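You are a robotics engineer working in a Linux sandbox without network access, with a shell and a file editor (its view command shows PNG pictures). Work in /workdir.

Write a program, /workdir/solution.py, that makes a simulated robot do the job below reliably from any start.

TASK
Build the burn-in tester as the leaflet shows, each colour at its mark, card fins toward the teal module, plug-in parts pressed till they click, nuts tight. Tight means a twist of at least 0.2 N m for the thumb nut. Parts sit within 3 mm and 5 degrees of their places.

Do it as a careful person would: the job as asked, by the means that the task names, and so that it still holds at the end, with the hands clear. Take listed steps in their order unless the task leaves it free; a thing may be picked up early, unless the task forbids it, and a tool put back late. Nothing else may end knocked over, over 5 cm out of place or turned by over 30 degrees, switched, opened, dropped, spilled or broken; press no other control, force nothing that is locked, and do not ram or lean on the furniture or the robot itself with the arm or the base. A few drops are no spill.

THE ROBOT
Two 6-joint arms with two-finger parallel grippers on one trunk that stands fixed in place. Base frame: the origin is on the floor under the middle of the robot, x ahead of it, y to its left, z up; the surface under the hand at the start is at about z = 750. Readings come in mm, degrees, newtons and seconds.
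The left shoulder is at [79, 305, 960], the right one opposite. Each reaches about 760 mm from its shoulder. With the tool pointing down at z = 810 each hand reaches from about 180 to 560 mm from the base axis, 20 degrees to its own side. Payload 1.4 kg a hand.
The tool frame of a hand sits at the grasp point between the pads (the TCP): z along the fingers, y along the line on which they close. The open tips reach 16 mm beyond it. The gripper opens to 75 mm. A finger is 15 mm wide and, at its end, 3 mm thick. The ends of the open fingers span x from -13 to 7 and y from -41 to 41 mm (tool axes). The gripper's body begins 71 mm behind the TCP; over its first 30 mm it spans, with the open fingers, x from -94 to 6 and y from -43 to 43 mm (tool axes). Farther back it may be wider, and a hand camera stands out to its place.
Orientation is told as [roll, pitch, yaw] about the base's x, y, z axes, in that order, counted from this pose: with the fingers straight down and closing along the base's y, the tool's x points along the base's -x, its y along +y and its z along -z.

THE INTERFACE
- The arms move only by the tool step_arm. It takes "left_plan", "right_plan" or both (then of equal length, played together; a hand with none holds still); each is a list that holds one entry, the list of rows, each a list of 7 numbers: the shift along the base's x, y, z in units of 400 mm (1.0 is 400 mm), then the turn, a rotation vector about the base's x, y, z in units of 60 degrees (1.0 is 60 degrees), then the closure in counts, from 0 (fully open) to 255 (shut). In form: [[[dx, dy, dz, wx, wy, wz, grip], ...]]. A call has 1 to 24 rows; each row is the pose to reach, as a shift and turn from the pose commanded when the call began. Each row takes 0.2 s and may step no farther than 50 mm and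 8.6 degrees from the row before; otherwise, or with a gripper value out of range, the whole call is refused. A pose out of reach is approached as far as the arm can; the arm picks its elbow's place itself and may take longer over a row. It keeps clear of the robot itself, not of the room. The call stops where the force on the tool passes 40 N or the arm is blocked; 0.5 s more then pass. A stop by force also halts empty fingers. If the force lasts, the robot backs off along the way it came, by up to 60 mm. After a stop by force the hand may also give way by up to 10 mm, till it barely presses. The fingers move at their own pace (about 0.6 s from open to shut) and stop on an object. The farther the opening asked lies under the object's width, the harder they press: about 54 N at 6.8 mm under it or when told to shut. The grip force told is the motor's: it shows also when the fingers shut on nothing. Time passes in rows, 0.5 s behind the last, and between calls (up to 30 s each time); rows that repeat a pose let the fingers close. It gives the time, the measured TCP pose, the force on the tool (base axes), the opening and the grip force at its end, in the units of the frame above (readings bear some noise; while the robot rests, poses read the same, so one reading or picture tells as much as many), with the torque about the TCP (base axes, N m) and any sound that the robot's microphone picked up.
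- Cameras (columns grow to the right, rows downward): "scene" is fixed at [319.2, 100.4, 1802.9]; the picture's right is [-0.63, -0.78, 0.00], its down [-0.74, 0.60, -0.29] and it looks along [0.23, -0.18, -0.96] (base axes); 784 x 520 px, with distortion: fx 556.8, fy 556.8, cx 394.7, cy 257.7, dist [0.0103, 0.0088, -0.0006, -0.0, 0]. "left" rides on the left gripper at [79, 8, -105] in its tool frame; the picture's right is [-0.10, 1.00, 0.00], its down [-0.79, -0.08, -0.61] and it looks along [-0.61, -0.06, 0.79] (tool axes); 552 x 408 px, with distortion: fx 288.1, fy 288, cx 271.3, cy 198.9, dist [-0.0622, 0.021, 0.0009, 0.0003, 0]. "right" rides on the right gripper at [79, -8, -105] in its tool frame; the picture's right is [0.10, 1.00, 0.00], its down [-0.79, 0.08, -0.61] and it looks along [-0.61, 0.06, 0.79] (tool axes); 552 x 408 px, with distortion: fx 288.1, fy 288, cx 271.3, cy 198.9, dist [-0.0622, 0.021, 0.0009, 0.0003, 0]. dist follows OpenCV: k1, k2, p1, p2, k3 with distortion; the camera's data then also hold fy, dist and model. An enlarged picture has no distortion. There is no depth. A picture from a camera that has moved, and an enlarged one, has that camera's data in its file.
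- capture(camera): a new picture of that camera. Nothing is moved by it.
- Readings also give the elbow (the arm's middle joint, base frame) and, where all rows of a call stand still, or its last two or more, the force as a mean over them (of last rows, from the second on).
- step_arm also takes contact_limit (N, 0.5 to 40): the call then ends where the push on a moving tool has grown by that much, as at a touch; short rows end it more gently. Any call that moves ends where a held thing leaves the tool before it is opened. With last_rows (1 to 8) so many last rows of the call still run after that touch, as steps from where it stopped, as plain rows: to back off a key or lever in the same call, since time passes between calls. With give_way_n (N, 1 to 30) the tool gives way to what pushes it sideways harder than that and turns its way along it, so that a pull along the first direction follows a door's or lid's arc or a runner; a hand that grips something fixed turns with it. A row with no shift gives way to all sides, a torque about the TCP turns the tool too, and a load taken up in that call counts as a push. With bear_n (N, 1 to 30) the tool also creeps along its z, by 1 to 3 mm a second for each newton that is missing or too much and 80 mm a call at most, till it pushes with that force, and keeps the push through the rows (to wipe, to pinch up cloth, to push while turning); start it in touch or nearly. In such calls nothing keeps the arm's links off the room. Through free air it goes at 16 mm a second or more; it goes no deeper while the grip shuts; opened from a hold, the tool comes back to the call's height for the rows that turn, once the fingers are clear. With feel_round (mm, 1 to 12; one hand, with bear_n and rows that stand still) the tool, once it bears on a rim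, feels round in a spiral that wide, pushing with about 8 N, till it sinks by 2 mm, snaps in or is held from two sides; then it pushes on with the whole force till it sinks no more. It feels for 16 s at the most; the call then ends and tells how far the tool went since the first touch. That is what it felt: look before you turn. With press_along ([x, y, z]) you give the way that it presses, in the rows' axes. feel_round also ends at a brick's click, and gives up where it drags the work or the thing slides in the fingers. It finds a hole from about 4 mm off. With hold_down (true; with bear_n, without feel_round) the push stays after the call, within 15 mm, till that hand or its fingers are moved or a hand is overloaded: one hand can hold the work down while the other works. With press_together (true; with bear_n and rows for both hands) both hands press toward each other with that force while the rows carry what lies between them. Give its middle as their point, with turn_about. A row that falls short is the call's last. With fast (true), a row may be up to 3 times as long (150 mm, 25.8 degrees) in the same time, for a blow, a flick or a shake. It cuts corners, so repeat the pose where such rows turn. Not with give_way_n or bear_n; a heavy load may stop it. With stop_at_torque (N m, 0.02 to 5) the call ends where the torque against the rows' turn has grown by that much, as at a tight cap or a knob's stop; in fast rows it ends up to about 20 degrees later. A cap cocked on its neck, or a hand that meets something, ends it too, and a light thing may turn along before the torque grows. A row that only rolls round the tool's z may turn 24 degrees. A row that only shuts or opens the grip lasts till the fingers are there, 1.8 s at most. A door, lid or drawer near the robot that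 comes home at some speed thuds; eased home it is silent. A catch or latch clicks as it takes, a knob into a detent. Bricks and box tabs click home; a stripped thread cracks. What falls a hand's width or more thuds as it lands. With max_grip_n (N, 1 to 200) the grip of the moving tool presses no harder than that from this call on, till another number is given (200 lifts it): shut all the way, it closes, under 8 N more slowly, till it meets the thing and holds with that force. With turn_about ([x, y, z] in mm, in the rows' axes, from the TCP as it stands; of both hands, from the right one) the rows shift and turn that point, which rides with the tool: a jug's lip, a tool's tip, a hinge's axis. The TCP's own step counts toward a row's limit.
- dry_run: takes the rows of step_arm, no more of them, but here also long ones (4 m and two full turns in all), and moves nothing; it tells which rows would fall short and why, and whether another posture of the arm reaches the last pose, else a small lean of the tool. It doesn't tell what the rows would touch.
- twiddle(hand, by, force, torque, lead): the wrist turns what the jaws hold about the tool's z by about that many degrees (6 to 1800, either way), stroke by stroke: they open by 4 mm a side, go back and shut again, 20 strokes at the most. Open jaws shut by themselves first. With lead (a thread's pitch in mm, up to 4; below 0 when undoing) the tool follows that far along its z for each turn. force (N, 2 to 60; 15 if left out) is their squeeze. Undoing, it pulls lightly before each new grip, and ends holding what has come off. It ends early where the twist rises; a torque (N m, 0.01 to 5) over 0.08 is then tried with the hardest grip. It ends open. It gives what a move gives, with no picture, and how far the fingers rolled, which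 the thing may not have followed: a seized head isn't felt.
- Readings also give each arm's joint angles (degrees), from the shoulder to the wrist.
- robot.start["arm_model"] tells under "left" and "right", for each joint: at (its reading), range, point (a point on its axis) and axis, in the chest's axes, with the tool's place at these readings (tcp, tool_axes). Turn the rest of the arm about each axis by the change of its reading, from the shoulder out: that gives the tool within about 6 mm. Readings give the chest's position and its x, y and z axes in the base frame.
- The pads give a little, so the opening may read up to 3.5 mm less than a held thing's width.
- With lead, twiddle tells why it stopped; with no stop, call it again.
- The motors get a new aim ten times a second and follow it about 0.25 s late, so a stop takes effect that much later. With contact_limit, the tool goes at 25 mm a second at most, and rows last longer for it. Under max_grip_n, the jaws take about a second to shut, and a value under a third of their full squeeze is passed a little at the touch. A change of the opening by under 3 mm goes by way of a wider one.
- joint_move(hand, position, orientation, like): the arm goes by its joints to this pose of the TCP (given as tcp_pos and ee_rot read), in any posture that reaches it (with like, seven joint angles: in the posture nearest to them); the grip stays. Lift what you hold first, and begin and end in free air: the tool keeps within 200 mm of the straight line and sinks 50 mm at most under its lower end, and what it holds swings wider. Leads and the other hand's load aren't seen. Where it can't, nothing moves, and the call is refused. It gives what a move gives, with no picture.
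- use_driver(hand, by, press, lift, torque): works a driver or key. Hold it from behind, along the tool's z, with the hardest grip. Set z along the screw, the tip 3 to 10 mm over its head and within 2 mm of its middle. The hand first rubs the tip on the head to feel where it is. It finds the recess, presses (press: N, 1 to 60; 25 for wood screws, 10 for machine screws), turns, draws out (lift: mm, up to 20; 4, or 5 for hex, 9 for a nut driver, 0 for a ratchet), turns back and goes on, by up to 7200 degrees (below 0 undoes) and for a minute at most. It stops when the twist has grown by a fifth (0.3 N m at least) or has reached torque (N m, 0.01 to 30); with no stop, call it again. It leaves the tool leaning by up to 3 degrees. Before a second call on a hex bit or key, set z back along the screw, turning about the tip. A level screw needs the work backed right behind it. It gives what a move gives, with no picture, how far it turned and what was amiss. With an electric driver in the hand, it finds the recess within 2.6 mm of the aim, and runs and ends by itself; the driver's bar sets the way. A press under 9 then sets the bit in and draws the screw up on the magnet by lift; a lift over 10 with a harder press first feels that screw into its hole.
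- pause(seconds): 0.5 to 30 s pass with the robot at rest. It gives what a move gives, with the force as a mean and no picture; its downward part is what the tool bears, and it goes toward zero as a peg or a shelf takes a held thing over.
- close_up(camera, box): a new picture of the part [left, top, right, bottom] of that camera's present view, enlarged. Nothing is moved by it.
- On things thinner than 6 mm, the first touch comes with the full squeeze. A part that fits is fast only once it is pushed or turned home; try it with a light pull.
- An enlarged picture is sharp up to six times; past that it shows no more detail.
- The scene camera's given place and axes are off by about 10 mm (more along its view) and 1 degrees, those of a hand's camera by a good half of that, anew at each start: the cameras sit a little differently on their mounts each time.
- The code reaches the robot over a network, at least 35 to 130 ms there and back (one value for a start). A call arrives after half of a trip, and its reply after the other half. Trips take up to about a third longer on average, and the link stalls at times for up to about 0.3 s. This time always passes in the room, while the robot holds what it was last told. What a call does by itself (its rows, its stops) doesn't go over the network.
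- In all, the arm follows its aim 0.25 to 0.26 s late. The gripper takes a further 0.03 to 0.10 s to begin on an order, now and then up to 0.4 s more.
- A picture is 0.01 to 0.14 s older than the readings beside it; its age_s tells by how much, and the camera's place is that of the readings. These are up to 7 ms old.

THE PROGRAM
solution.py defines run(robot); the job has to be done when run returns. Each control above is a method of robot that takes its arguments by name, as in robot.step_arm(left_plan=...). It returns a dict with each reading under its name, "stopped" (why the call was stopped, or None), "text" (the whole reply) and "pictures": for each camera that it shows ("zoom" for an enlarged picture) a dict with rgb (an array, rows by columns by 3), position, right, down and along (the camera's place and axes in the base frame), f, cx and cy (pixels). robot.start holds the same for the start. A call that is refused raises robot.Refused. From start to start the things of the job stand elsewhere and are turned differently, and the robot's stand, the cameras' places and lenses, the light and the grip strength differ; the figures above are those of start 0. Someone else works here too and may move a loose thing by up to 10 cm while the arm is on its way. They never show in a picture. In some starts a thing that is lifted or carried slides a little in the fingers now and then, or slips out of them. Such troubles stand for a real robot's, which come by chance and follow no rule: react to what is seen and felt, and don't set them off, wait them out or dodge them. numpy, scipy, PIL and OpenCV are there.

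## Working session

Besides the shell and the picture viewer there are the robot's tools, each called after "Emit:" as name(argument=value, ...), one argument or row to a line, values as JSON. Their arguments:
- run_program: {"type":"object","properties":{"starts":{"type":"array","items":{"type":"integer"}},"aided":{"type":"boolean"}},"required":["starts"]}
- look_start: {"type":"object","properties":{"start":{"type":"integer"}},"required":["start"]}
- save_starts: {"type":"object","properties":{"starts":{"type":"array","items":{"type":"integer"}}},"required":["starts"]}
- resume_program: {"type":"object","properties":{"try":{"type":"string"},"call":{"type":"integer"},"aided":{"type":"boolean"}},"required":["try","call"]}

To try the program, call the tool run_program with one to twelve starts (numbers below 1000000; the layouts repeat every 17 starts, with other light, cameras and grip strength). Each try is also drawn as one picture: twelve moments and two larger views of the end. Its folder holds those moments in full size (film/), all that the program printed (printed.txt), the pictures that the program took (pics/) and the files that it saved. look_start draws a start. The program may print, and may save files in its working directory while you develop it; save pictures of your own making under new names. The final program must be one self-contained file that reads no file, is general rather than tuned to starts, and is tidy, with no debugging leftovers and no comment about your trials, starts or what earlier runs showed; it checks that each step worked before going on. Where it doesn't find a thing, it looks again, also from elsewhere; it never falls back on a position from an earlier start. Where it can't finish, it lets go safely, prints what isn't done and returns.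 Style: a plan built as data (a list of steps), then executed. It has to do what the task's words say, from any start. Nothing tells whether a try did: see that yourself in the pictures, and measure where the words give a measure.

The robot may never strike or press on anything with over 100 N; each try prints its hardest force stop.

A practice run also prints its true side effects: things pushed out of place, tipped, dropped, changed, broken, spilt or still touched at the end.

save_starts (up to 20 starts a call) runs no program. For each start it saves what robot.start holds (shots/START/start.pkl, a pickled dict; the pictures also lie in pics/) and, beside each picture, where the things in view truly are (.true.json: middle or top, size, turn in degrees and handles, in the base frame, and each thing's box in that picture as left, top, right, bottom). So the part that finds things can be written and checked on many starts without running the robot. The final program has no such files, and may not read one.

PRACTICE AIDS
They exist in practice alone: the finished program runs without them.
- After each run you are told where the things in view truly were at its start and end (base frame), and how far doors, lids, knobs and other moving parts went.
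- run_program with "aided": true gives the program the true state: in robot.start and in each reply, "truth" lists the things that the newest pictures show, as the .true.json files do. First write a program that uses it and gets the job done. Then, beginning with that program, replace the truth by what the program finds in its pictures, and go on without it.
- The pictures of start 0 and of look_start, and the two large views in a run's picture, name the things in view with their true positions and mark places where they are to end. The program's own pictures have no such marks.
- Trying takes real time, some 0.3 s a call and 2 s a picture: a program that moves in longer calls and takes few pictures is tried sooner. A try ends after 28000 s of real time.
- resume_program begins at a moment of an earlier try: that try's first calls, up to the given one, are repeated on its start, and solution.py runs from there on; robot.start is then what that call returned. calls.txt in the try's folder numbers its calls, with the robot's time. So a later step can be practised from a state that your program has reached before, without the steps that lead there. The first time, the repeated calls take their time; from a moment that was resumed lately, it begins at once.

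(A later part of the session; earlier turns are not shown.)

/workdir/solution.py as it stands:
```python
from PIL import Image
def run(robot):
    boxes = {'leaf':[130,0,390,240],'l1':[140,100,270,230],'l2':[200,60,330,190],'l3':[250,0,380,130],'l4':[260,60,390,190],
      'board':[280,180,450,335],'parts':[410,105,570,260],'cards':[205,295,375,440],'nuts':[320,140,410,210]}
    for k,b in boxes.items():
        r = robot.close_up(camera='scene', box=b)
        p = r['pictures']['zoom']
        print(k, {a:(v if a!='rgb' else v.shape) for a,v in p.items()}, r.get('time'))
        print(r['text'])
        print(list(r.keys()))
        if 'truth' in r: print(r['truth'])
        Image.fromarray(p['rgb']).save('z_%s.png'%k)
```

View /workdir/pics/m0.png

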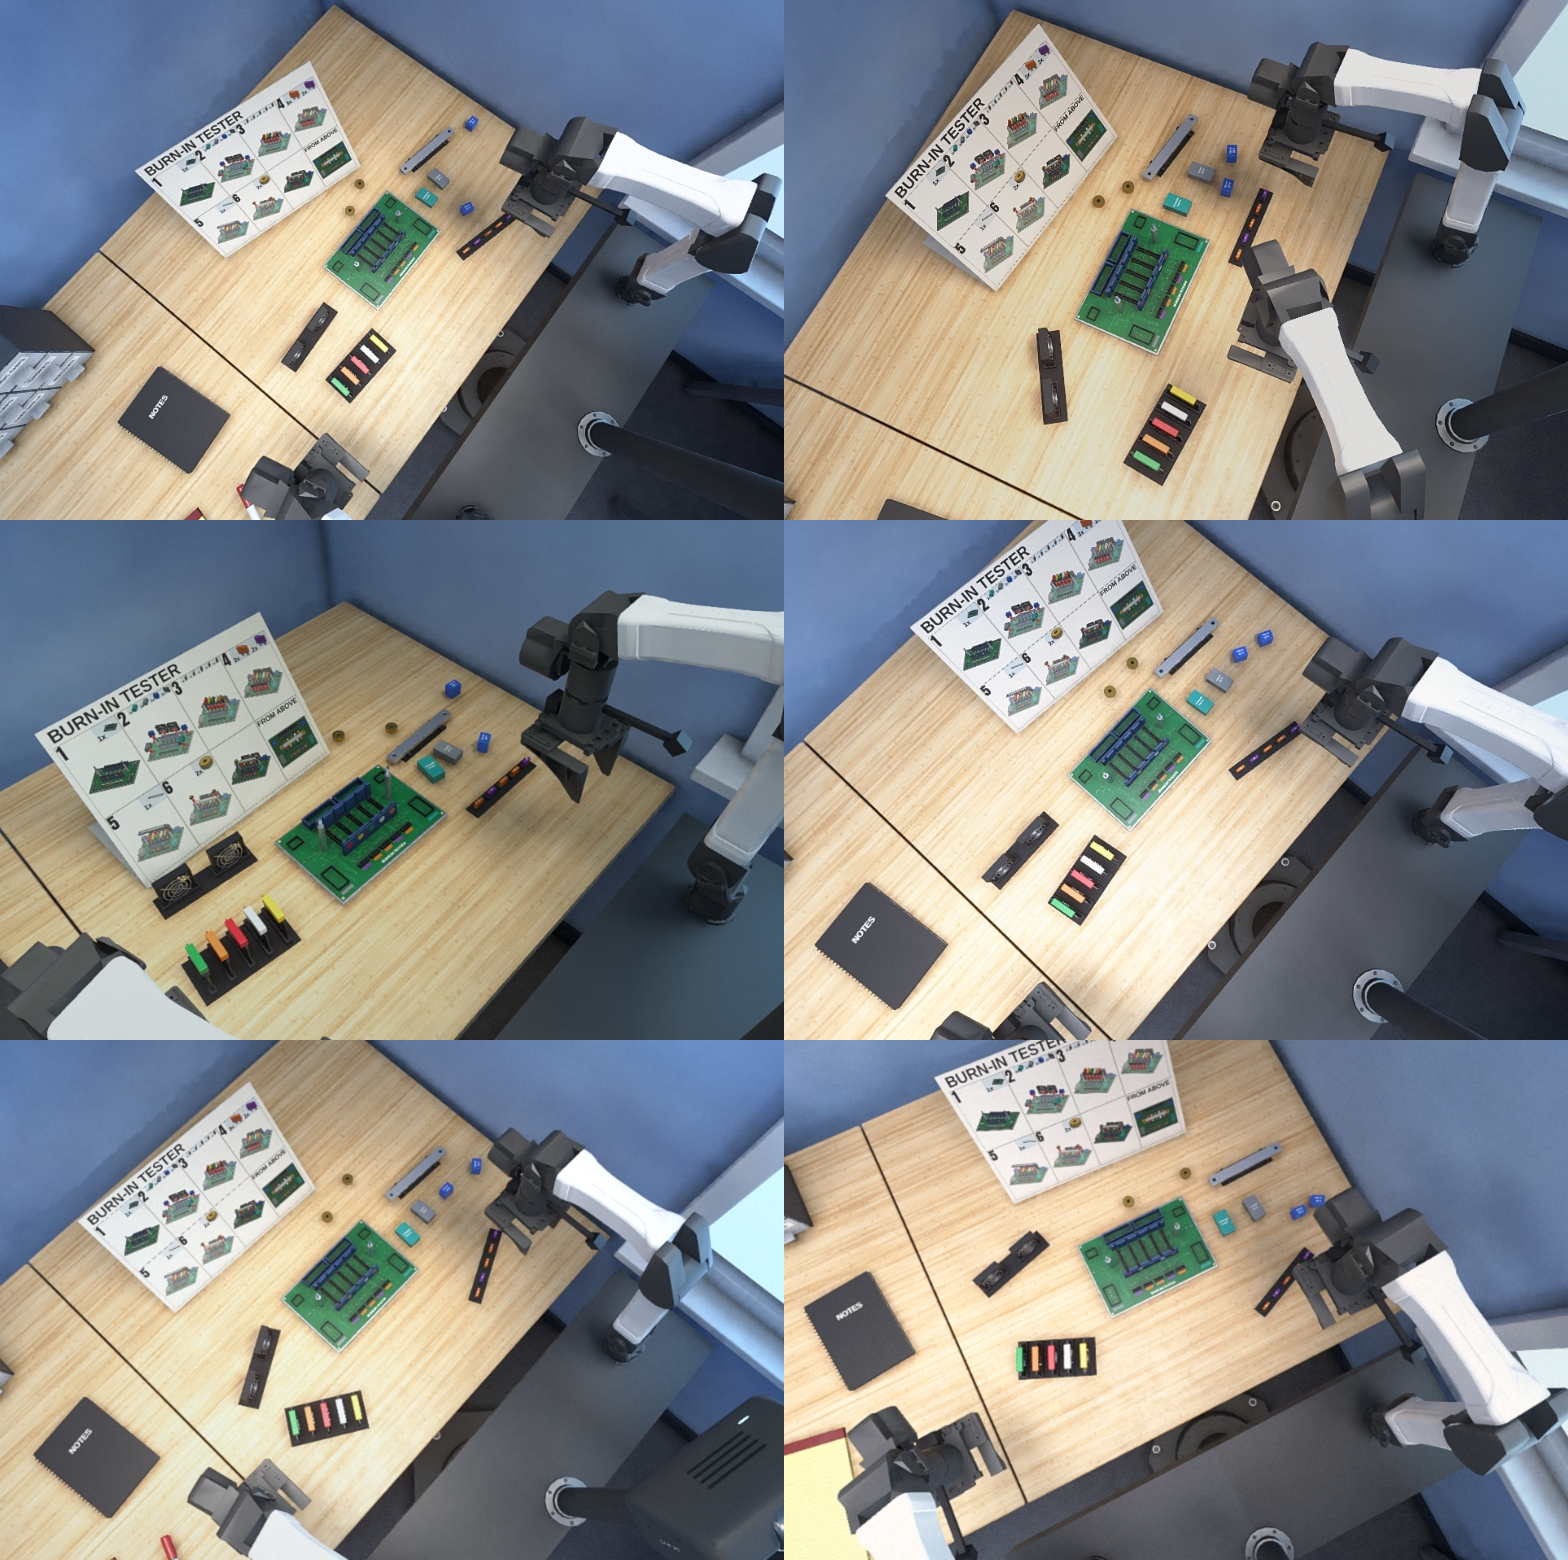

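View /workdir/pics/m1.png

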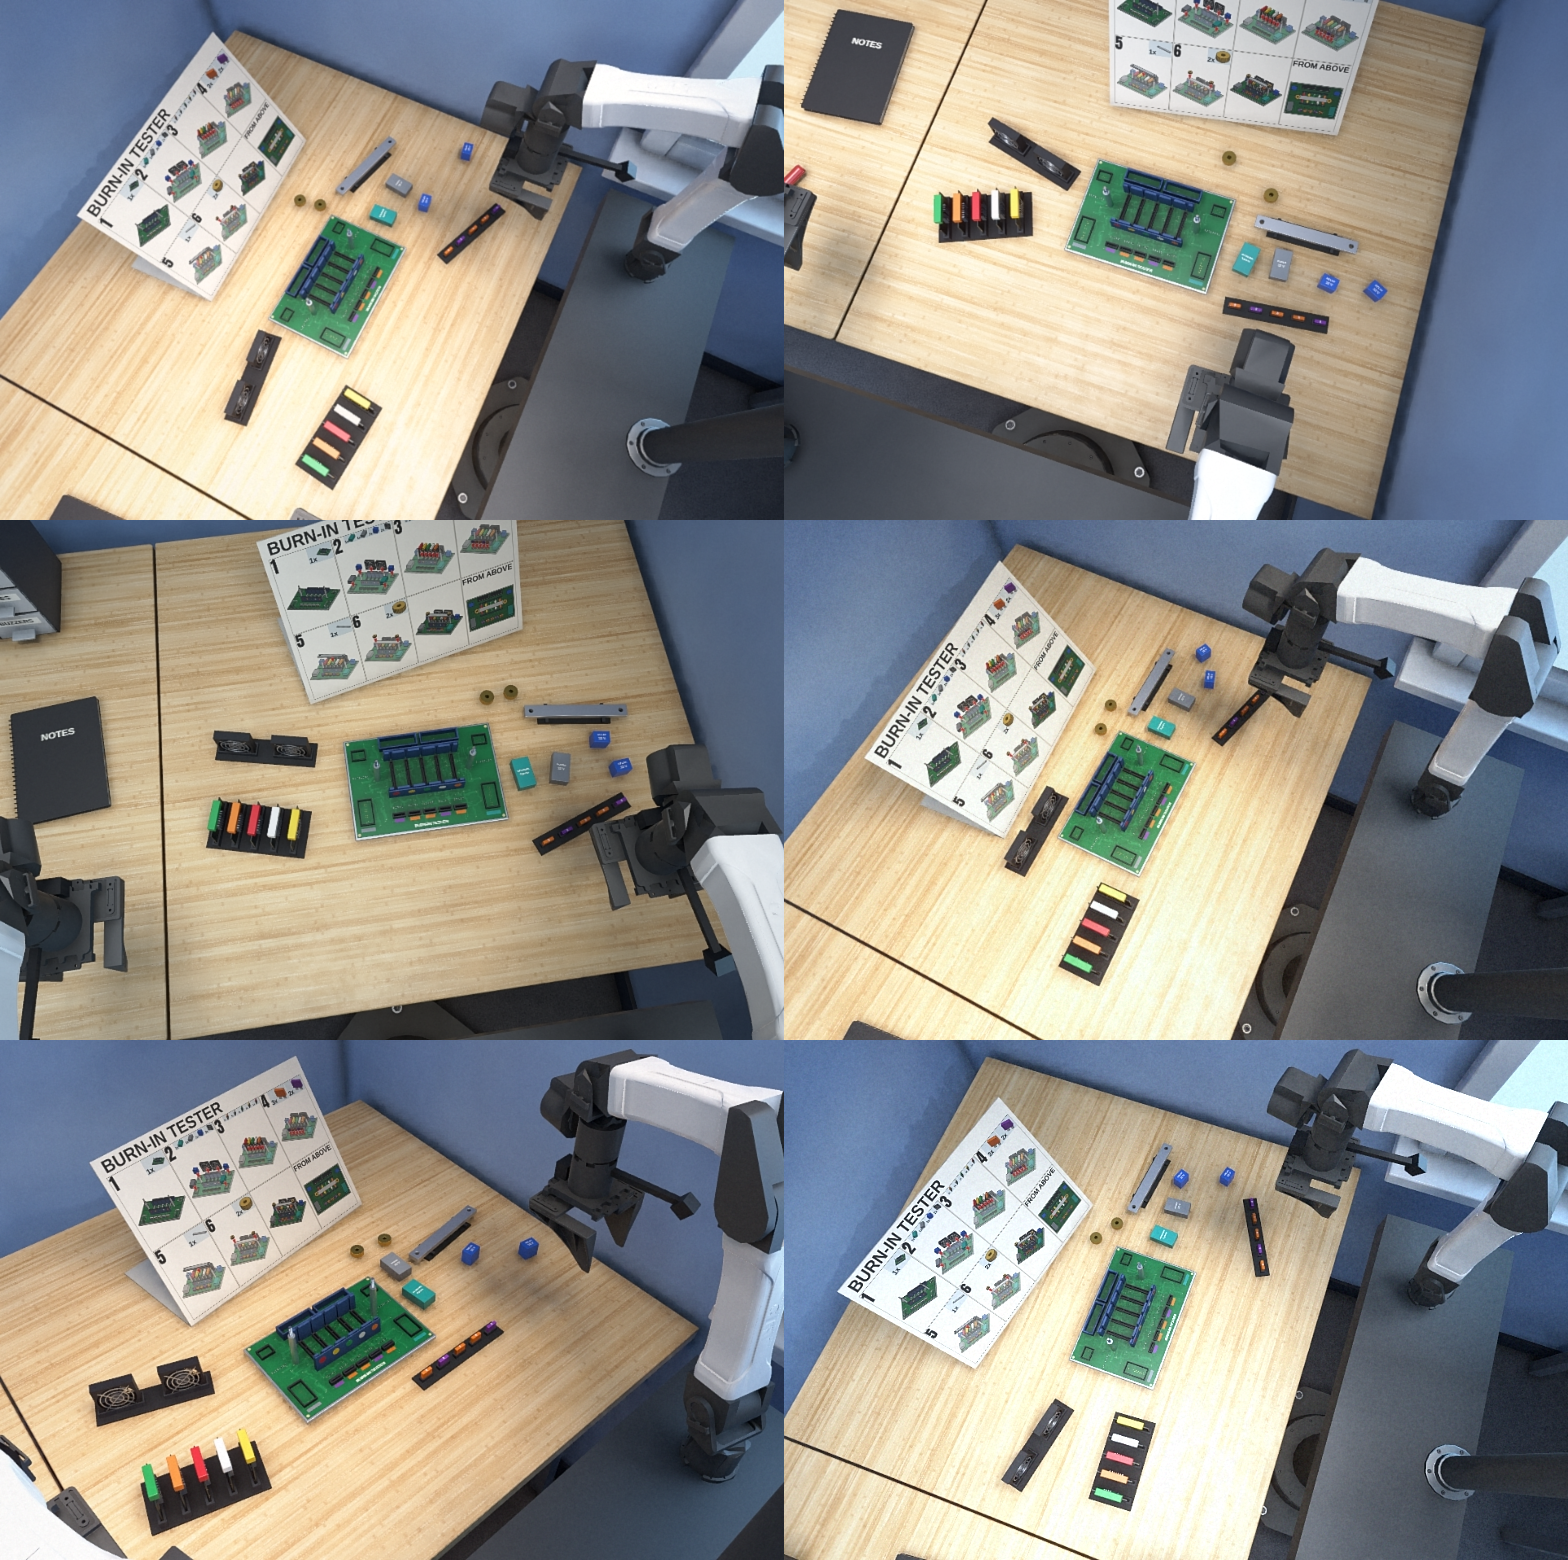

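View /workdir/pics/m2.png

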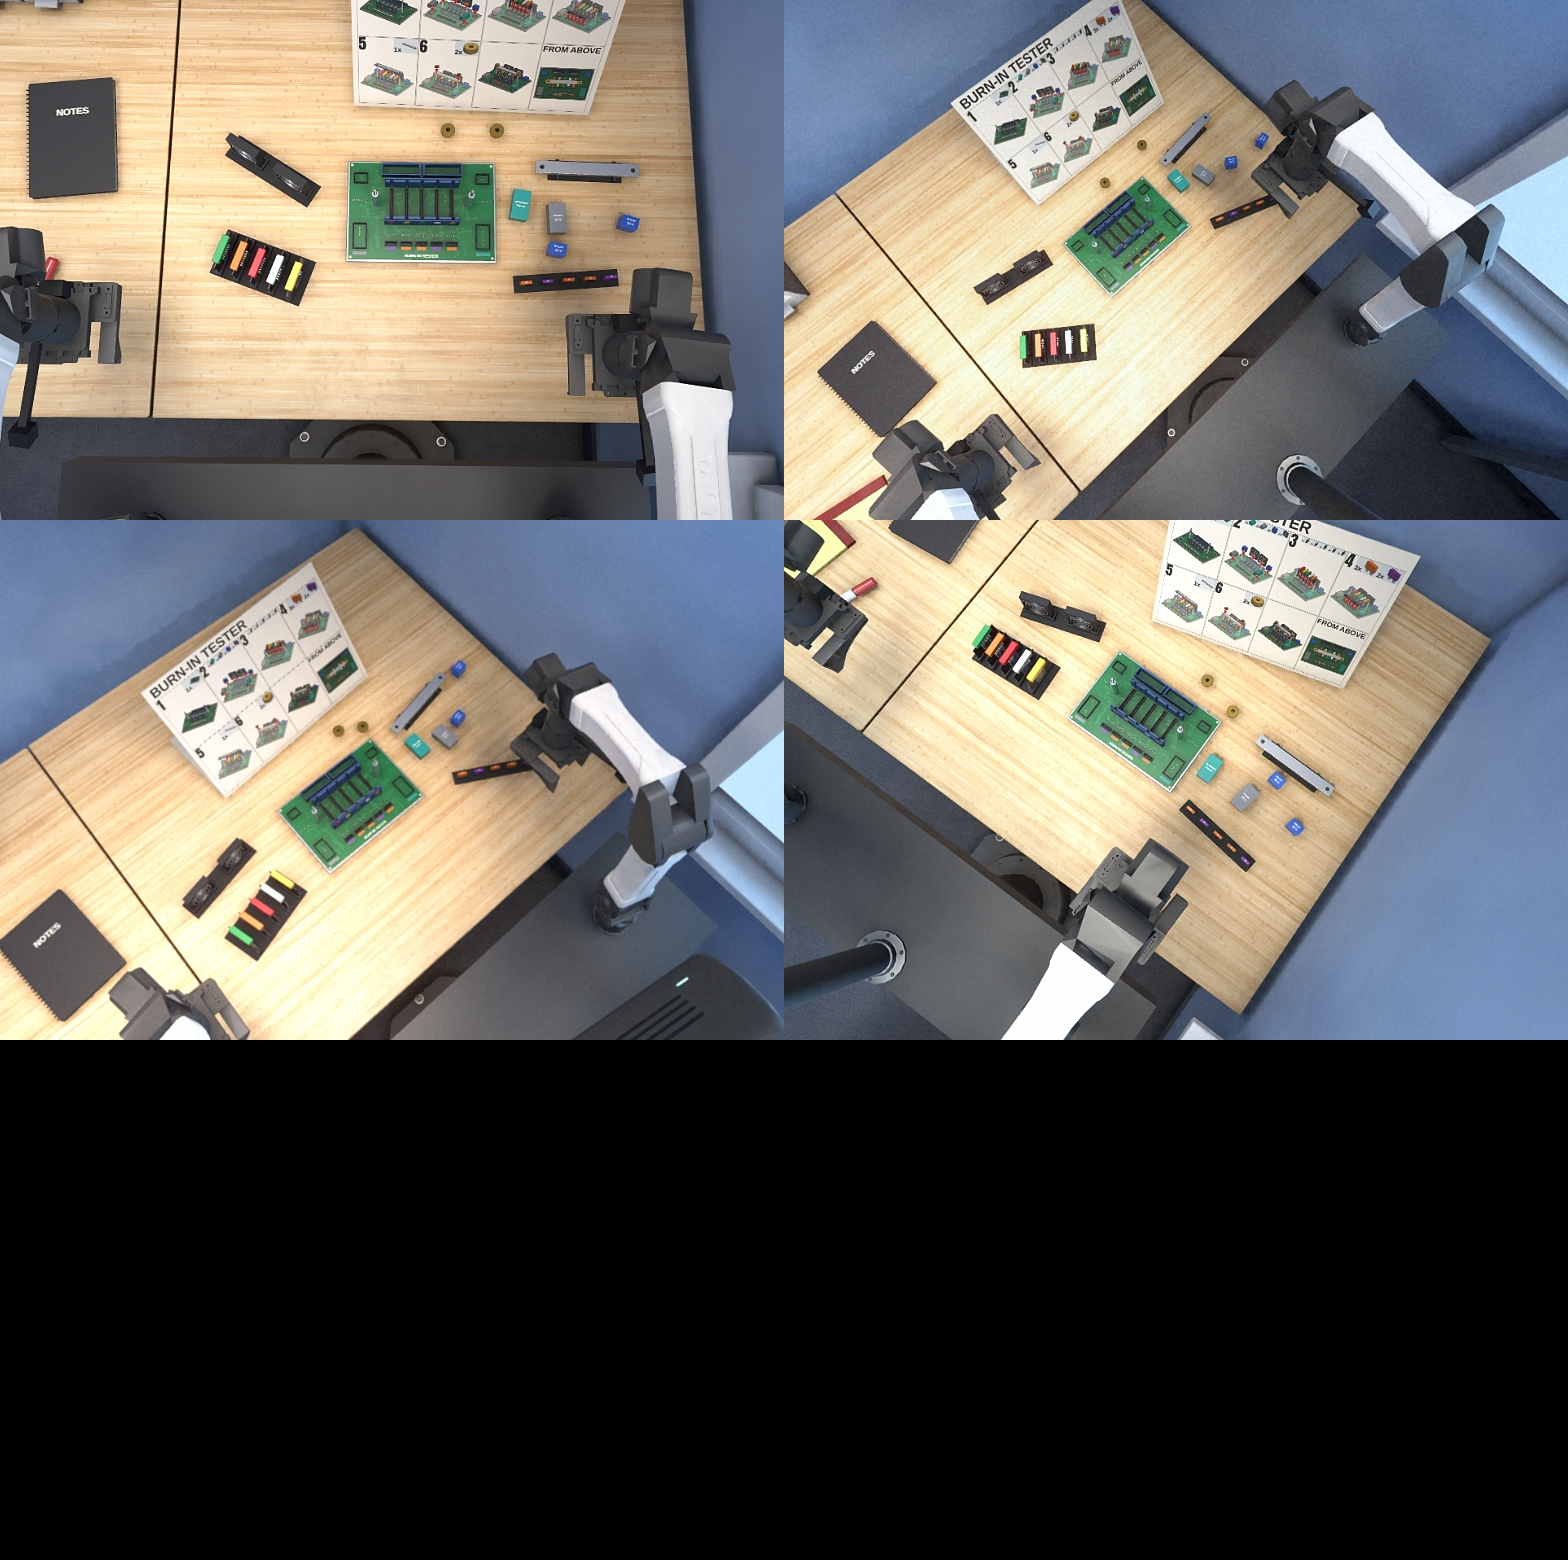

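```bash
cd /workdir; python3 - <<'EOF'
import json,pickle,numpy as np
for s in range(17):
    T={}
    for c in ['scene','left','right']:
        for t in json.load(open(f'shots/{s}/pics/000_{c}.true.json'))['things']:
            T[(t['name'],tuple(t['centre']))]=t
    d=pickle.load(open(f'shots/{s}/start.pkl','rb'))
    out=[]
    for (n,c),t in T.items():
        if 'card' in n and not n.startswith('red'): continue
        if 'fuse' in n and any('fuse' in o for o in out): continue
        out.append('%s(%d,%d,%d|%d)'%(n.split()[-1][:5] if 'module' not in n else n[:3],*c,t['yaw']))
    print(s,len(T),' '.join(out))
    print('    ',d['left_tcp_pos'],d['left_ee_rot'],d['right_tcp_pos'],d['right_ee_rot'],d['pictures']['scene']['position'],d['pictures']['scene']['f'],d['pictures']['left']['f'],d['pictures']['right']['f'], d['chest position'])
EOF
```

```text
0 16 bar(696,-336,766|-83) cartr(590,283,784|-56) cartr(643,203,784|-56) relay(554,-280,767|-127) relay(562,-387,767|-125) pow(614,-304,763|-98) net(619,-240,763|-76) card(474,170,786|-90) fuse(479,-288,764|-109)
     [306.4, 377.7, 969.6] [0.7, 0.5, 0.0] [283.3, -274.6, 971.3] [0.3, -0.1, 0.0] [ 319.2  100.4 1802.9] 556.8 288.1 288.1 [-0.2, 0.1, 960.0]
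1 16 bar(644,-331,766|-100) cartr(572,279,784|-86) cartr(579,183,784|-86) relay(466,-262,767|-115) relay(597,-463,767|-89) pow(573,-285,763|-95) net(567,-225,763|-88) card(435,204,786|-94) fuse(395,-208,764|-104)
     [307.0, 379.6, 969.5] [0.9, 0.4, 0.1] [302.7, -256.1, 1013.7] [0.3, -0.7, -0.1] [ 385.4  127.3 1814.9] 432.8 288.1 288.1 [-0.2, -0.0, 960.1]
2 16 bar(645,-339,766|-100) cartr(625,235,784|-57) cartr(677,154,784|-57) relay(520,-374,767|-67) relay(498,-297,767|-82) pow(561,-308,763|-87) net(577,-222,763|-90) card(411,201,786|-95) fuse(421,-207,764|-89)
     [267.7, 44.7, 997.5] [0.9, 0.5, -0.2] [342.3, -304.9, 971.0] [0.2, 0.0, 0.3] [ 307.   348.8 2058.9] 695.5 288.1 288.1 [-0.0, -0.1, 960.1]
3 16 bar(653,-340,766|-87) cartr(693,201,784|-95) cartr(684,106,784|-95) relay(545,-410,767|-63) relay(695,-491,767|-97) pow(582,-343,763|-82) net(575,-286,763|-102) card(539,189,786|-97) fuse(455,-319,764|-91)
     [310.2, 367.2, 968.7] [0.7, 0.4, 0.1] [271.4, -286.8, 971.5] [0.3, -0.2, 0.0] [  58.9  338.3 1658.6] 624.9 288.1 288.1 [-0.2, -0.1, 959.9]
4 16 bar(660,-298,766|-94) cartr(625,302,784|-89) cartr(625,206,784|-89) relay(563,-361,767|-119) relay(546,-426,767|-118) pow(558,-288,763|-83) net(557,-223,763|-86) card(484,206,786|-82) fuse(392,-205,764|-102)
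     [305.6, 384.8, 969.0] [0.7, 0.3, 0.0] [271.0, -287.6, 971.3] [0.1, -0.2, -0.1] [ 355.2   64.5 1805.4] 503.5 288.1 288.1 [0.0, 0.0, 960.0]
5 16 bar(644,-344,766|-93) cartr(566,256,784|-60) cartr(613,172,784|-60) relay(563,-358,767|-92) relay(553,-451,767|-50) pow(568,-285,763|-89) net(557,-220,763|-94) card(407,193,786|-124) fuse(368,-256,764|-65)
     [310.9, 368.6, 974.1] [0.7, 0.0, 0.4] [316.8, -311.3, 1001.3] [0.3, -0.1, 0.3] [ 227.6  204.8 2135.8] 660.3 288.1 288.1 [-0.0, -0.1, 960.2]
6 16 bar(662,-338,766|-88) cartr(676,266,784|-74) cartr(703,174,784|-74) relay(510,-390,767|-94) relay(514,-439,767|-117) pow(563,-308,763|-86) net(563,-234,763|-90) card(459,218,786|-113) fuse(374,-262,764|-66)
     [310.1, 372.5, 969.0] [0.6, 0.3, 0.1] [282.1, -278.6, 1030.4] [0.4, -0.8, -0.1] [ 328.1    5.7 1826.4] 497.5 288.1 288.1 [0.0, -0.0, 960.2]
7 16 bar(649,-316,766|-104) cartr(620,235,784|-81) cartr(636,140,784|-81) relay(493,-287,767|-83) relay(464,-445,767|-80) pow(562,-303,763|-97) net(560,-222,763|-87) card(431,206,786|-95) fuse(389,-241,764|-111)
     [311.2, 372.9, 969.2] [0.8, 0.0, 0.2] [271.6, -286.3, 971.2] [0.3, -0.1, 0.0] [ 279.8  241.8 1795.8] 535.7 288.1 288.1 [0.2, 0.0, 959.9]
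8 16 bar(636,-362,766|-88) cartr(645,189,784|-105) cartr(620,96,784|-105) relay(563,-420,767|-98) relay(574,-499,767|-116) pow(570,-336,763|-86) net(561,-277,763|-98) card(500,182,786|-68) fuse(483,-316,764|-84)
     [311.4, 363.7, 968.4] [0.8, 0.4, 0.2] [248.3, -305.3, 996.6] [0.3, -0.1, 0.4] [ 276.5 -248.5 1822.8] 631.7 288.1 288.1 [-0.1, 0.2, 959.9]
9 16 bar(659,-384,766|-98) cartr(677,210,784|-103) cartr(656,117,784|-103) relay(599,-412,767|-99) relay(543,-434,767|-85) pow(558,-333,763|-107) net(558,-268,763|-85) card(528,185,786|-105) fuse(448,-318,764|-70)
     [311.7, 363.7, 992.4] [0.7, 0.4, 0.1] [301.6, -333.4, 971.1] [0.2, 0.0, 0.3] [ 228.3    6.  1803.6] 656.1 288.1 288.1 [-0.1, -0.2, 959.9]
10 16 bar(651,-361,766|-92) cartr(705,82,784|-89) cartr(706,-14,784|-89) relay(538,-417,767|-73) relay(579,-473,767|-117) pow(573,-348,763|-94) net(582,-270,763|-90) card(503,147,786|-89) fuse(451,-346,764|-106)
     [313.8, 356.1, 970.6] [0.8, 0.3, 0.2] [333.8, -341.1, 971.1] [-0.2, 0.2, 0.3] [ 320.1  178.2 1782.1] 528.7 288.1 288.1 [0.2, -0.1, 960.0]
11 16 bar(655,-404,766|-81) cartr(691,224,784|-110) cartr(658,134,784|-110) relay(579,-401,767|-77) relay(522,-491,767|-99) pow(645,-278,763|-88) net(568,-265,763|-83) card(495,191,786|-106) fuse(435,-200,764|-89)
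     [310.7, 370.3, 970.1] [0.6, 0.0, 0.3] [325.7, -393.5, 971.0] [0.1, -0.2, 0.4] [ -26.2  288.1 1626.8] 689.1 288.1 288.1 [0.0, 0.1, 960.0]
12 16 bar(650,-400,766|-96) cartr(664,245,784|-101) cartr(645,151,784|-101) relay(584,-419,767|-110) relay(492,-456,767|-105) pow(569,-352,763|-87) net(574,-280,763|-94) card(492,169,786|-86) fuse(375,-318,764|-64)
     [315.2, 353.7, 970.5] [0.6, 0.2, 0.1] [289.0, -355.1, 1006.0] [-0.3, 0.1, 0.4] [ 373.   151.8 1831.3] 543.7 288.1 288.1 [0.1, 0.1, 960.0]
13 16 bar(651,-389,766|-92) cartr(671,203,784|-122) cartr(620,122,784|-122) relay(506,-331,767|-100) relay(553,-455,767|-107) pow(561,-333,763|-88) net(584,-271,763|-100) card(472,171,786|-110) fuse(452,-314,764|-85)
     [313.8, 360.0, 968.2] [0.7, 0.3, 0.1] [283.4, -334.3, 971.3] [0.3, -0.1, 0.4] [ 312.5  -59.2 1839.7] 637.1 288.1 288.1 [-0.0, -0.0, 960.0]
14 16 bar(659,-374,766|-83) cartr(683,207,784|-99) cartr(668,112,784|-99) relay(534,-411,767|-123) relay(524,-511,767|-76) pow(558,-339,763|-80) net(589,-283,763|-93) card(483,186,786|-127) fuse(436,-320,764|-110)
     [313.2, 352.6, 970.4] [0.0, 0.5, -0.1] [324.5, -349.3, 1007.4] [0.3, 0.0, 0.3] [ 268.7   57.8 1805.8] 452.3 288.1 288.1 [0.1, 0.2, 960.0]
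15 16 bar(656,-364,766|-79) cartr(614,248,784|-78) cartr(634,154,784|-78) relay(569,-401,767|-79) relay(659,-487,767|-80) pow(555,-351,763|-84) net(578,-291,763|-89) card(504,173,786|-74) fuse(449,-350,764|-119)
     [312.2, 358.1, 968.3] [0.6, 0.3, 0.1] [292.2, -393.2, 971.5] [-0.4, -0.3, 0.3] [ 128.2  152.2 2136. ] 695.5 288.1 288.1 [0.0, -0.0, 959.8]
16 16 bar(672,-398,766|-91) cartr(634,212,784|-73) cartr(662,120,784|-73) relay(625,-386,767|-97) relay(570,-466,767|-100) pow(561,-354,763|-99) net(568,-265,763|-90) card(516,184,786|-86) fuse(474,-318,764|-97)
     [311.3, 362.0, 967.3] [0.7, 0.5, 0.1] [257.8, -296.6, 1032.4] [0.3, 0.2, 0.3] [ 377.1 -317.8 1822.7] 554.6 288.1 288.1 [-0.0, 0.0, 960.1]
```

```bash
mkdir -p /workdir/dev; cd /workdir/dev; cat > kin.py <<'EOF'
import numpy as np, pickle
from scipy.spatial.transform import Rotation as Rot
from scipy.optimize import least_squares
R0=np.diag([-1.,1,-1])
def rot(axis,deg): return Rot.from_rotvec(np.radians(deg)*np.asarray(axis,float)/np.linalg.norm(axis)).as_matrix()
J=[0,1,3,4,5,6]
class Kin:
    def __init__(s,m,chest=(0,0,960)):
        s.at=np.array(m['at'])[J]; s.rng=np.array(m['range'])[J]
        s.pt=np.array(m['point'])[J]+chest; s.ax=np.array(m['axis'])[J]; s.ax/=np.linalg.norm(s.ax,axis=1)[:,None]
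        s.tcp=np.array(m['tcp'])+chest; s.R=np.array(m['tool_axes']).T
    def fk(s,q,full=False):
        R=np.eye(3); t=np.zeros(3); P=[];A=[]
        for i in range(6):
            P.append(R@s.pt[i]+t);A.append(R@s.ax[i])
            Ri=rot(s.ax[i],q[i]-s.at[i]); t=t+R@(s.pt[i]-Ri@s.pt[i]); R=R@Ri
        if full: return R@s.tcp+t,R@s.R,np.array(P),np.array(A)
        return R@s.tcp+t,R@s.R
    def ik(s,p,R,q0=None):
        q=np.array(q0 if q0 is not None else [s.at[0],60,120,50,90,0],float)
        for it in range(60):
            pp,RR,P,A=s.fk(q,True)
            e=np.r_[p-pp,200*Rot.from_matrix(R@RR.T).as_rotvec()]
            if np.linalg.norm(e)<.05: break
            Jm=np.r_[np.cross(A,pp-P).T,200*A.T]
            dq=np.degrees(np.linalg.solve(Jm.T@Jm+100*np.eye(6),Jm.T@e))
            dq*=min(1,20/np.abs(dq).max())
            q=np.clip(q+dq,s.rng[:,0],s.rng[:,1])
        return q,np.linalg.norm(e)
def tool(yaw,tilt): return rot([0,0,1],yaw)@rot([0,1,0],-tilt)@R0
if __name__=='__main__':
    d=pickle.load(open('../shots/0/start.pkl','rb'))
    K={h:Kin(d['arm_model'][h]) for h in ('left','right')}
    np.set_printoptions(precision=1,suppress=True,linewidth=200)
    for h in K:
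        p,R,P,A=K[h].fk(np.array([0,0,90,0,90,0]),True); print(h,p,R,P,A,sep='\n')
    k=K['right']
    for z in (770,830):
      for t in (0,10,20,30,40,50,60,70):
        r=400
        q=None
        while True:
            q2,e=k.ik(np.array([60+r,-300,z]),tool(0,t),q)
            if e>1: break
            q=q2;r+=5
        print(z,t,r-5,q)
EOF
python3 kin.py
python3 - <<'EOF'
import cv2,numpy as np,pickle
for s in range(17):
    d=pickle.load(open(f'/workdir/shots/{s}/start.pkl','rb'));p=d['pictures']['scene']
    hsv=cv2.cvtColor(p['rgb'],cv2.COLOR_RGB2HSV)
    m=((hsv[...,0]>50)&(hsv[...,0]<85)&(hsv[...,1]>90)).astype(np.uint8)
    m=cv2.morphologyEx(m,cv2.MORPH_CLOSE,np.ones((3,3)))
    n,l,st,c=cv2.connectedComponentsWithStats(m)
    i=1+np.argmax(st[1:,4]); v,u=np.nonzero(l==i)
    def bp(u,v,z):
        r=np.outer((u-p['cx'])/p['f'],p['right'])+np.outer((v-p['cy'])/p['f'],p['down'])+p['along']
        return (p['position']+r*((z-p['position'][2])/r[:,2])[:,None])[:,:2]
    P=bp(u,v,758)
    R=cv2.minAreaRect(P.astype(np.float32))
    m=((hsv[...,0]>12)&(hsv[...,0]<32)&(hsv[...,1]>130)&(hsv[...,2]<150)).astype(np.uint8)
    m=cv2.morphologyEx(m,cv2.MORPH_OPEN,np.ones((3,3)))
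    n,l,st,c=cv2.connectedComponentsWithStats(m)
    o=np.argsort(-st[1:,4])[:2]+1
    print(s,np.round(R[0]),np.round(R[1]),round(R[2]),bp(c[o,0],c[o,1],758).round().tolist())
EOF
```

```text
left
[ 565.4  299.9 1240. ]
[[-0.  0.  1.]
 [-0.  1. -0.]
 [-1. -0. -0.]]
[[  60.   300.   919.1]
 [  80.   300.   960. ]
 [  80.   299.9 1224. ]
 [ 325.1  300.  1284. ]
 [ 399.   300.  1323.5]
 [ 434.4  299.9 1283.9]]
[[ 0.  0. -1.]
 [ 0.  1.  0.]
 [ 0.  1. -0.]
 [ 0.  1.  0.]
 [ 0. -0.  1.]
 [-1.  0.  0.]]
right
[ 565.3 -300.  1240. ]
[[ 0. -0.  1.]
 [ 0.  1.  0.]
 [-1.  0.  0.]]
[[  60.  -300.   919.1]
 [  80.  -299.9  960. ]
 [  80.  -300.  1224. ]
 [ 325.  -300.  1284. ]
 [ 399.  -300.  1323.5]
 [ 434.3 -300.  1284. ]]
[[ 0.  0.  1.]
 [-0.  1.  0.]
 [-0.  1. -0.]
 [-0.  1. -0.]
 [ 0.  0. -1.]
 [ 1.  0.  0.]]
770 0 490 [-0.  84.4 13.8 81.8 90.  -0. ]
770 10 530 [-0.  79.2 23.4 67.4 90.  -0. ]
770 20 575 [-0.  84.3 13.8 61.8 90.  -0. ]
770 30 615 [-0.  80.9 23.3 45.9 90.  -0. ]
770 40 655 [-0.  83.1 22.7 34.2 90.  -0. ]
770 50 690 [-0.  85.2 24.1 20.8 90.  -0. ]
770 60 720 [-0.  89.4 22.2  8.4 90.  -0. ]
770 70 740 [-0.  91.7 25.5 -7.2 90.  -0. ]
830 0 480 [-0.  75.5 18.2 86.3 90.  -0. ]
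830 10 520 [-0.  72.4 23.4 74.2 90.  -0. ]
830 20 565 [-0.  76.4 16.2 67.4 90.  -0. ]
830 30 610 [-0.  78.9 13.8 57.2 90.  -0. ]
830 40 650 [-0.  78.5 18.5 43.  90.  -0. ]
830 50 690 [-0.  83.6 13.8 32.5 90.  -0. ]
830 60 720 [-0.  82.4 22.9 14.7 90.  -0. ]
830 70 745 [-0.  85.8 23.8  0.4 90.  -0. ]
0 [617. -58.] [171. 251.] 0 [[762.0, -110.0], [736.0, -219.0]]
1 [573. -54.] [168. 247.] 1 [[723.0, -150.0], [701.0, -78.0]]
2 [550. -39.] [251. 171.] 89 [[705.0, -155.0], [663.0, -209.0]]
3 [ 574. -107.] [173. 255.] 0 [[774.0, -230.0], [710.0, -321.0]]
4 [ 581. -124.] [147. 173.] 89 [[731.0, -213.0], [738.0, -221.0]]
5 [584. -31.] [166. 246.] 1 [[732.0, -107.0], [759.0, -201.0]]
6 [581. -93.] [148. 169.] 90 [[711.0, -203.0], [714.0, -62.0]]
7 [546. -39.] [252. 172.] 90 [[666.0, -177.0], [710.0, -166.0]]
8 [588. -95.] [172. 253.] 0 [[703.0, -283.0], [749.0, -191.0]]
9 [592. -94.] [170. 249.] 0 [[732.0, -270.0], [728.0, -226.0]]
10 [ 573. -126.] [260. 176.] 89 [[709.0, -310.0], [703.0, -248.0]]
11 [ 568. -102.] [252. 172.] 90 [[705.0, -308.0], [713.0, -252.0]]
12 [ 565. -100.] [173. 254.] 1 [[701.0, -222.0], [670.0, -270.0]]
13 [ 585. -162.] [130. 171.] 89 [[735.0, -235.0], [737.0, -148.0]]
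14 [582. -60.] [171. 251.] 0 [[734.0, -241.0], [721.0, -107.0]]
15 [582. -98.] [170. 250.] 2 [[706.0, -228.0], [732.0, -181.0]]
16 [567. -23.] [166.  92.] 1 [[705.0, -153.0]]
```

```bash
cd /workdir
cat > dev/base.py <<'EOF'
import numpy as np, time, pickle, cv2
from scipy.spatial.transform import Rotation as Rot
np.set_printoptions(precision=1,suppress=True,linewidth=200)
R0=np.diag([-1.,1,-1])
def rot(axis,deg): return Rot.from_rotvec(np.radians(deg)*np.asarray(axis,float)/np.linalg.norm(axis)).as_matrix()
def tool(yaw,tilt): return rot([0,0,1],yaw)@rot([0,1,0],-tilt)@R0
def rv(R): return np.degrees(Rot.from_matrix(R).as_rotvec())
class Arm:
    def __init__(s,robot,h):
        s.robot=robot;s.h=h;s.read(robot.start);s.grip=0 if s.gap>70 else 255
    def read(s,r):
        s.r=r;h=s.h
        s.p=np.array(r[h+'_tcp_pos']);s.R=Rot.from_euler('xyz',r[h+'_ee_rot'],degrees=True).as_matrix()@R0
        s.gap=r[h+'_finger_gap'];s.F=np.array(r[h+'_contact_force']);s.q=np.array(r[h+'_joint angles'])
    def step(s,d,w=(0,0,0),grip=None,mm=30,deg=7,hold=0,**kw):
        d=np.array(d,float);w=np.array(w,float)
        if grip is not None: s.grip=grip
        n=int(max(1,np.ceil(np.linalg.norm(d)/mm),np.ceil(np.linalg.norm(w)/deg)))
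        rows=[list(d*k/n/400)+list(w*k/n/60)+[s.grip] for k in range(1,n+1)]
        rows+=[rows[-1]]*hold
        t=time.time()
        r=s.robot.step_arm(**{s.h+'_plan':[[[float(x) for x in row] for row in rows]]},**kw)
        s.read(r);s.dt=time.time()-t
        return r
    def go(s,p,R,**kw):
        return s.step(np.array(p)-s.p,rv(R@s.R.T),**kw)
    def show(s,tag=''):
        print(tag,'t',s.r['time'],'p',s.p,'rot',s.r[s.h+'_ee_rot'],'F',s.F,'gap',s.gap,'q',s.q,s.r['stopped'],'dt %.2f'%getattr(s,'dt',0),flush=True)
EOF
cat > dev/e1.py <<'EOF'
def run(robot):
    a=Arm(robot,'right')
    a.show()
    r=a.go([450,-200,900],tool(10,25));a.show('go');print(r['text']);print(r.keys(),r.get('pictures',{}).keys())
    for i in range(3):
        a.go([450,-200,900],tool(10,25));a.show('corr')
    for p,y,t in [([560,-100,900],15,35),([600,-60,880],0,45),([560,-60,860],0,35),([560,-120,850],20,30)]:
        a.go(p,tool(y,t));a.show('go')
        a.go(p,tool(y,t));a.show('go')
        t0=time.time();r=robot.capture(camera='right');print('cap',time.time()-t0,r.keys())
        t0=time.time();r=robot.close_up(camera='right',box=[138,50,414,254]);print('zoom',time.time()-t0)
    for i in range(8):
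        a.step([0,0.5,0]);a.show('y+.5')
    for i in range(8):
        a.step([0,-1,0]);a.show('y-1')
    for i in range(8):
        a.step([1,0,0]);a.show('x+1')
    for i in range(8):
        a.step([0,0,1]);a.show('z+1')
    for i in range(8):
        a.step([0,0,-1]);a.show('z-1')
    t0=time.time();r=robot.pause(seconds=.5);a.read(r);a.show('pause %.2f'%(time.time()-t0))
    t0=time.time();r=robot.capture(camera='scene');print('cap',time.time()-t0)
    t0=time.time();r=robot.dry_run(right_plan=[[[.5,0,0,0,0,0,0]]]);print(r,time.time()-t0)
    import os; print(os.getcwd(), os.listdir('/workdir') if os.path.exists('/workdir') else None, os.cpu_count())
EOF
cat dev/base.py dev/e1.py > solution.py
```

```text
(no output)
```

Emit:
run_program(
  starts=[0],
)

```text
start 0: the program ran to its end; ended at 48 s after 63 calls; force stops 0; side effects: none; picture: runs/003_start0/film.png
truly, at the start (base frame, mm): retaining bar middle [696.0, -336.0, 766.0], turned -83.0 degrees; fan cartridge middle [590.0, 283.0, 784.0], turned -56.0 degrees; fan cartridge middle [643.0, 203.0, 784.0], turned -56.0 degrees; plug-in relay middle [554.0, -280.0, 767.0], turned -127.0 degrees; plug-in relay middle [562.0, -387.0, 767.0], turned -125.0 degrees; power module middle [614.0, -304.0, 763.0], turned -98.0 degrees; network module middle [619.0, -240.0, 763.0], turned -76.0 degrees; red computer card middle [474.0, 170.0, 786.0], turned -90.0 degrees; yellow computer card middle [473.0, 106.0, 786.0], turned -90.0 degrees; green computer card middle [474.0, 234.0, 786.0], turned -90.0 degrees; white computer card middle [473.0, 138.0, 786.0], turned -90.0 degrees; orange computer card middle [474.0, 202.0, 786.0], turned -90.0 degrees; purple blade fuse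 middle [479.0, -288.0, 764.0], turned -109.0 degrees; orange blade fuse middle [491.0, -254.0, 764.0], turned -109.0 degrees; orange blade fuse middle [467.0, -322.0, 764.0], turned -109.0 degrees; purple blade fuse middle [444.0, -391.0, 764.0], turned -109.0 degrees
truly, at the end (base frame, mm): retaining bar middle [696.0, -336.0, 766.0], turned -83.0 degrees; fan cartridge middle [590.0, 283.0, 784.0], turned -56.0 degrees; fan cartridge middle [643.0, 203.0, 784.0], turned -56.0 degrees; plug-in relay middle [562.0, -387.0, 767.0], turned -125.0 degrees; power module middle [614.0, -304.0, 763.0], turned -98.0 degrees; network module middle [619.0, -240.0, 763.0], turned -76.0 degrees; red computer card middle [474.0, 170.0, 786.0], turned -90.0 degrees; yellow computer card middle [473.0, 106.0, 786.0], turned -90.0 degrees; green computer card middle [474.0, 234.0, 786.0], turned -90.0 degrees; white computer card middle [473.0, 138.0, 786.0], turned -90.0 degrees; orange computer card middle [474.0, 202.0, 786.0], turned -90.0 degrees; thumb nut middle [768.0, -102.0, 757.0], turned -93.0 degrees; thumb nut middle [742.0, -211.0, 757.0], turned -87.0 degrees; tester chassis middle [623.0, -50.0, 800.0], turned -90.0 degrees; fuse holder middle [467.0, -322.0, 755.0], turned -109.0 degrees; bar rest middle [696.0, -336.0, 756.0], turned -83.0 degrees
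5.0 q [19.3 46.   0.  70.9 33.1 89.8 -0.7] None dt 0.87
z+1 t 36.6 p [ 567.4 -122.5  855.3] rot [-0.2, -29.9, 20.0] F [-1.6 -0.4  0.3] gap 75.0 q [19.3 46.1  0.  70.9 33.1 89.8 -0.7] None dt 0.74
z+1 t 37.4 p [ 567.  -123.   856.1] rot [-0.2, -29.8, 20.0] F [-6.2 -1.3 -1.4] gap 75.0 q [19.2 46.1  0.  70.8 33.3 89.8 -0.7] None dt 0.70
z+1 t 38.2 p [ 567.7 -121.8  858.5] rot [-0.2, -30.0, 20.1] F [ 5.7  1.6 -0.6] gap 75.0 q [19.4 46.   0.  70.3 33.7 89.8 -0.7] None dt 0.82
z+1 t 39.0 p [ 568.1 -122.5  858.4] rot [-0.2, -29.9, 20.1] F [1.2 0.8 0.7] gap 75.0 q [19.2 46.   0.  70.3 33.8 89.8 -0.7] None dt 0.73
z+1 t 39.8 p [ 567.9 -122.7  858.4] rot [-0.2, -29.9, 20.0] F [ 0.7  0.8 -0.4] gap 75.0 q [19.2 46.   0.  70.3 33.8 89.8 -0.7] None dt 2.93
z-1 t 40.6 p [ 567.9 -122.7  858.4] rot [-0.2, -29.9, 20.0] F [ 0.3  0.1 -0.1] gap 75.0 q [19.2 46.   0.  70.3 33.8 89.8 -0.7] None dt 0.72
z-1 t 41.4 p [ 567.9 -122.5  858.2] rot [-0.2, -29.9, 20.1] F [-1.5 -0.7  0.2] gap 75.0 q [19.2 46.1  0.  70.3 33.8 89.8 -0.7] None dt 0.82
z-1 t 42.2 p [ 567.9 -122.5  858.3] rot [-0.2, -29.9, 20.1] F [-1.8  0.   0.2] gap 75.0 q [19.2 46.   0.  70.3 33.8 89.8 -0.7] None dt 0.73
z-1 t 43.0 p [ 567.9 -122.5  858.2] rot [-0.2, -29.9, 20.1] F [ 0.4 -0.1  0.9] gap 75.0 q [19.2 46.1  0.  70.3 33.8 89.8 -0.7] None dt 0.57
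z-1 t 43.8 p [ 567.5 -122.8  857. ] rot [-0.2, -29.9, 20.1] F [2.1 1.9 0.7] gap 75.0 q [19.2 46.   0.  70.6 33.5 89.8 -0.7] None dt 0.86
z-1 t 44.6 p [ 567.3 -122.8  855.7] rot [-0.2, -29.9, 20.1] F [6.1 2.4 0.8] gap 75.0 q [19.3 46.   0.  70.9 33.2 89.8 -0.7] None dt 0.78
z-1 t 45.5 p [ 567.3 -122.8  855.3] rot [-0.2, -29.9, 20.1] F [ 0.2 -0.7  1.2] gap 75.0 q [19.2 46.1  0.  70.9 33.2 89.8 -0.7] None dt 3.96
z-1 t 46.3 p [ 567.8 -122.6  855.3] rot [-0.2, -30.0, 20.1] F [ 0.7 -0.1  0. ] gap 75.0 q [19.2 46.1  0.  70.9 33.  89.8 -0.7] None dt 0.62
pause 0.74 t 47.4 p [ 567.8 -122.7  855.3] rot [-0.2, -30.0, 20.1] F [0.  0.  0.8] gap 75.0 q [19.2 46.1  0.  70.9 33.  89.8 -0.7] None dt 0.62
cap 3.1360340118408203
{'stopped': None, 'text': 'right hand would fall short: row 1 (row 1: the arm is stretched; short by 130.0 mm and 0.0 degrees; no clear posture reaches the last pose from here)', 'right hand would fall short': 'row 1 (row 1: the arm is stretched; short by 130.0 mm and 0.0 degrees; no clear posture reaches the last pose from here)', 'pictures': {}} 0.3237929344177246
/workdir/runs/003_start0 ['NOTES.md', 'shots', 'solution.py', 'dev', 'pics', 'start0', 'runs'] 2
```

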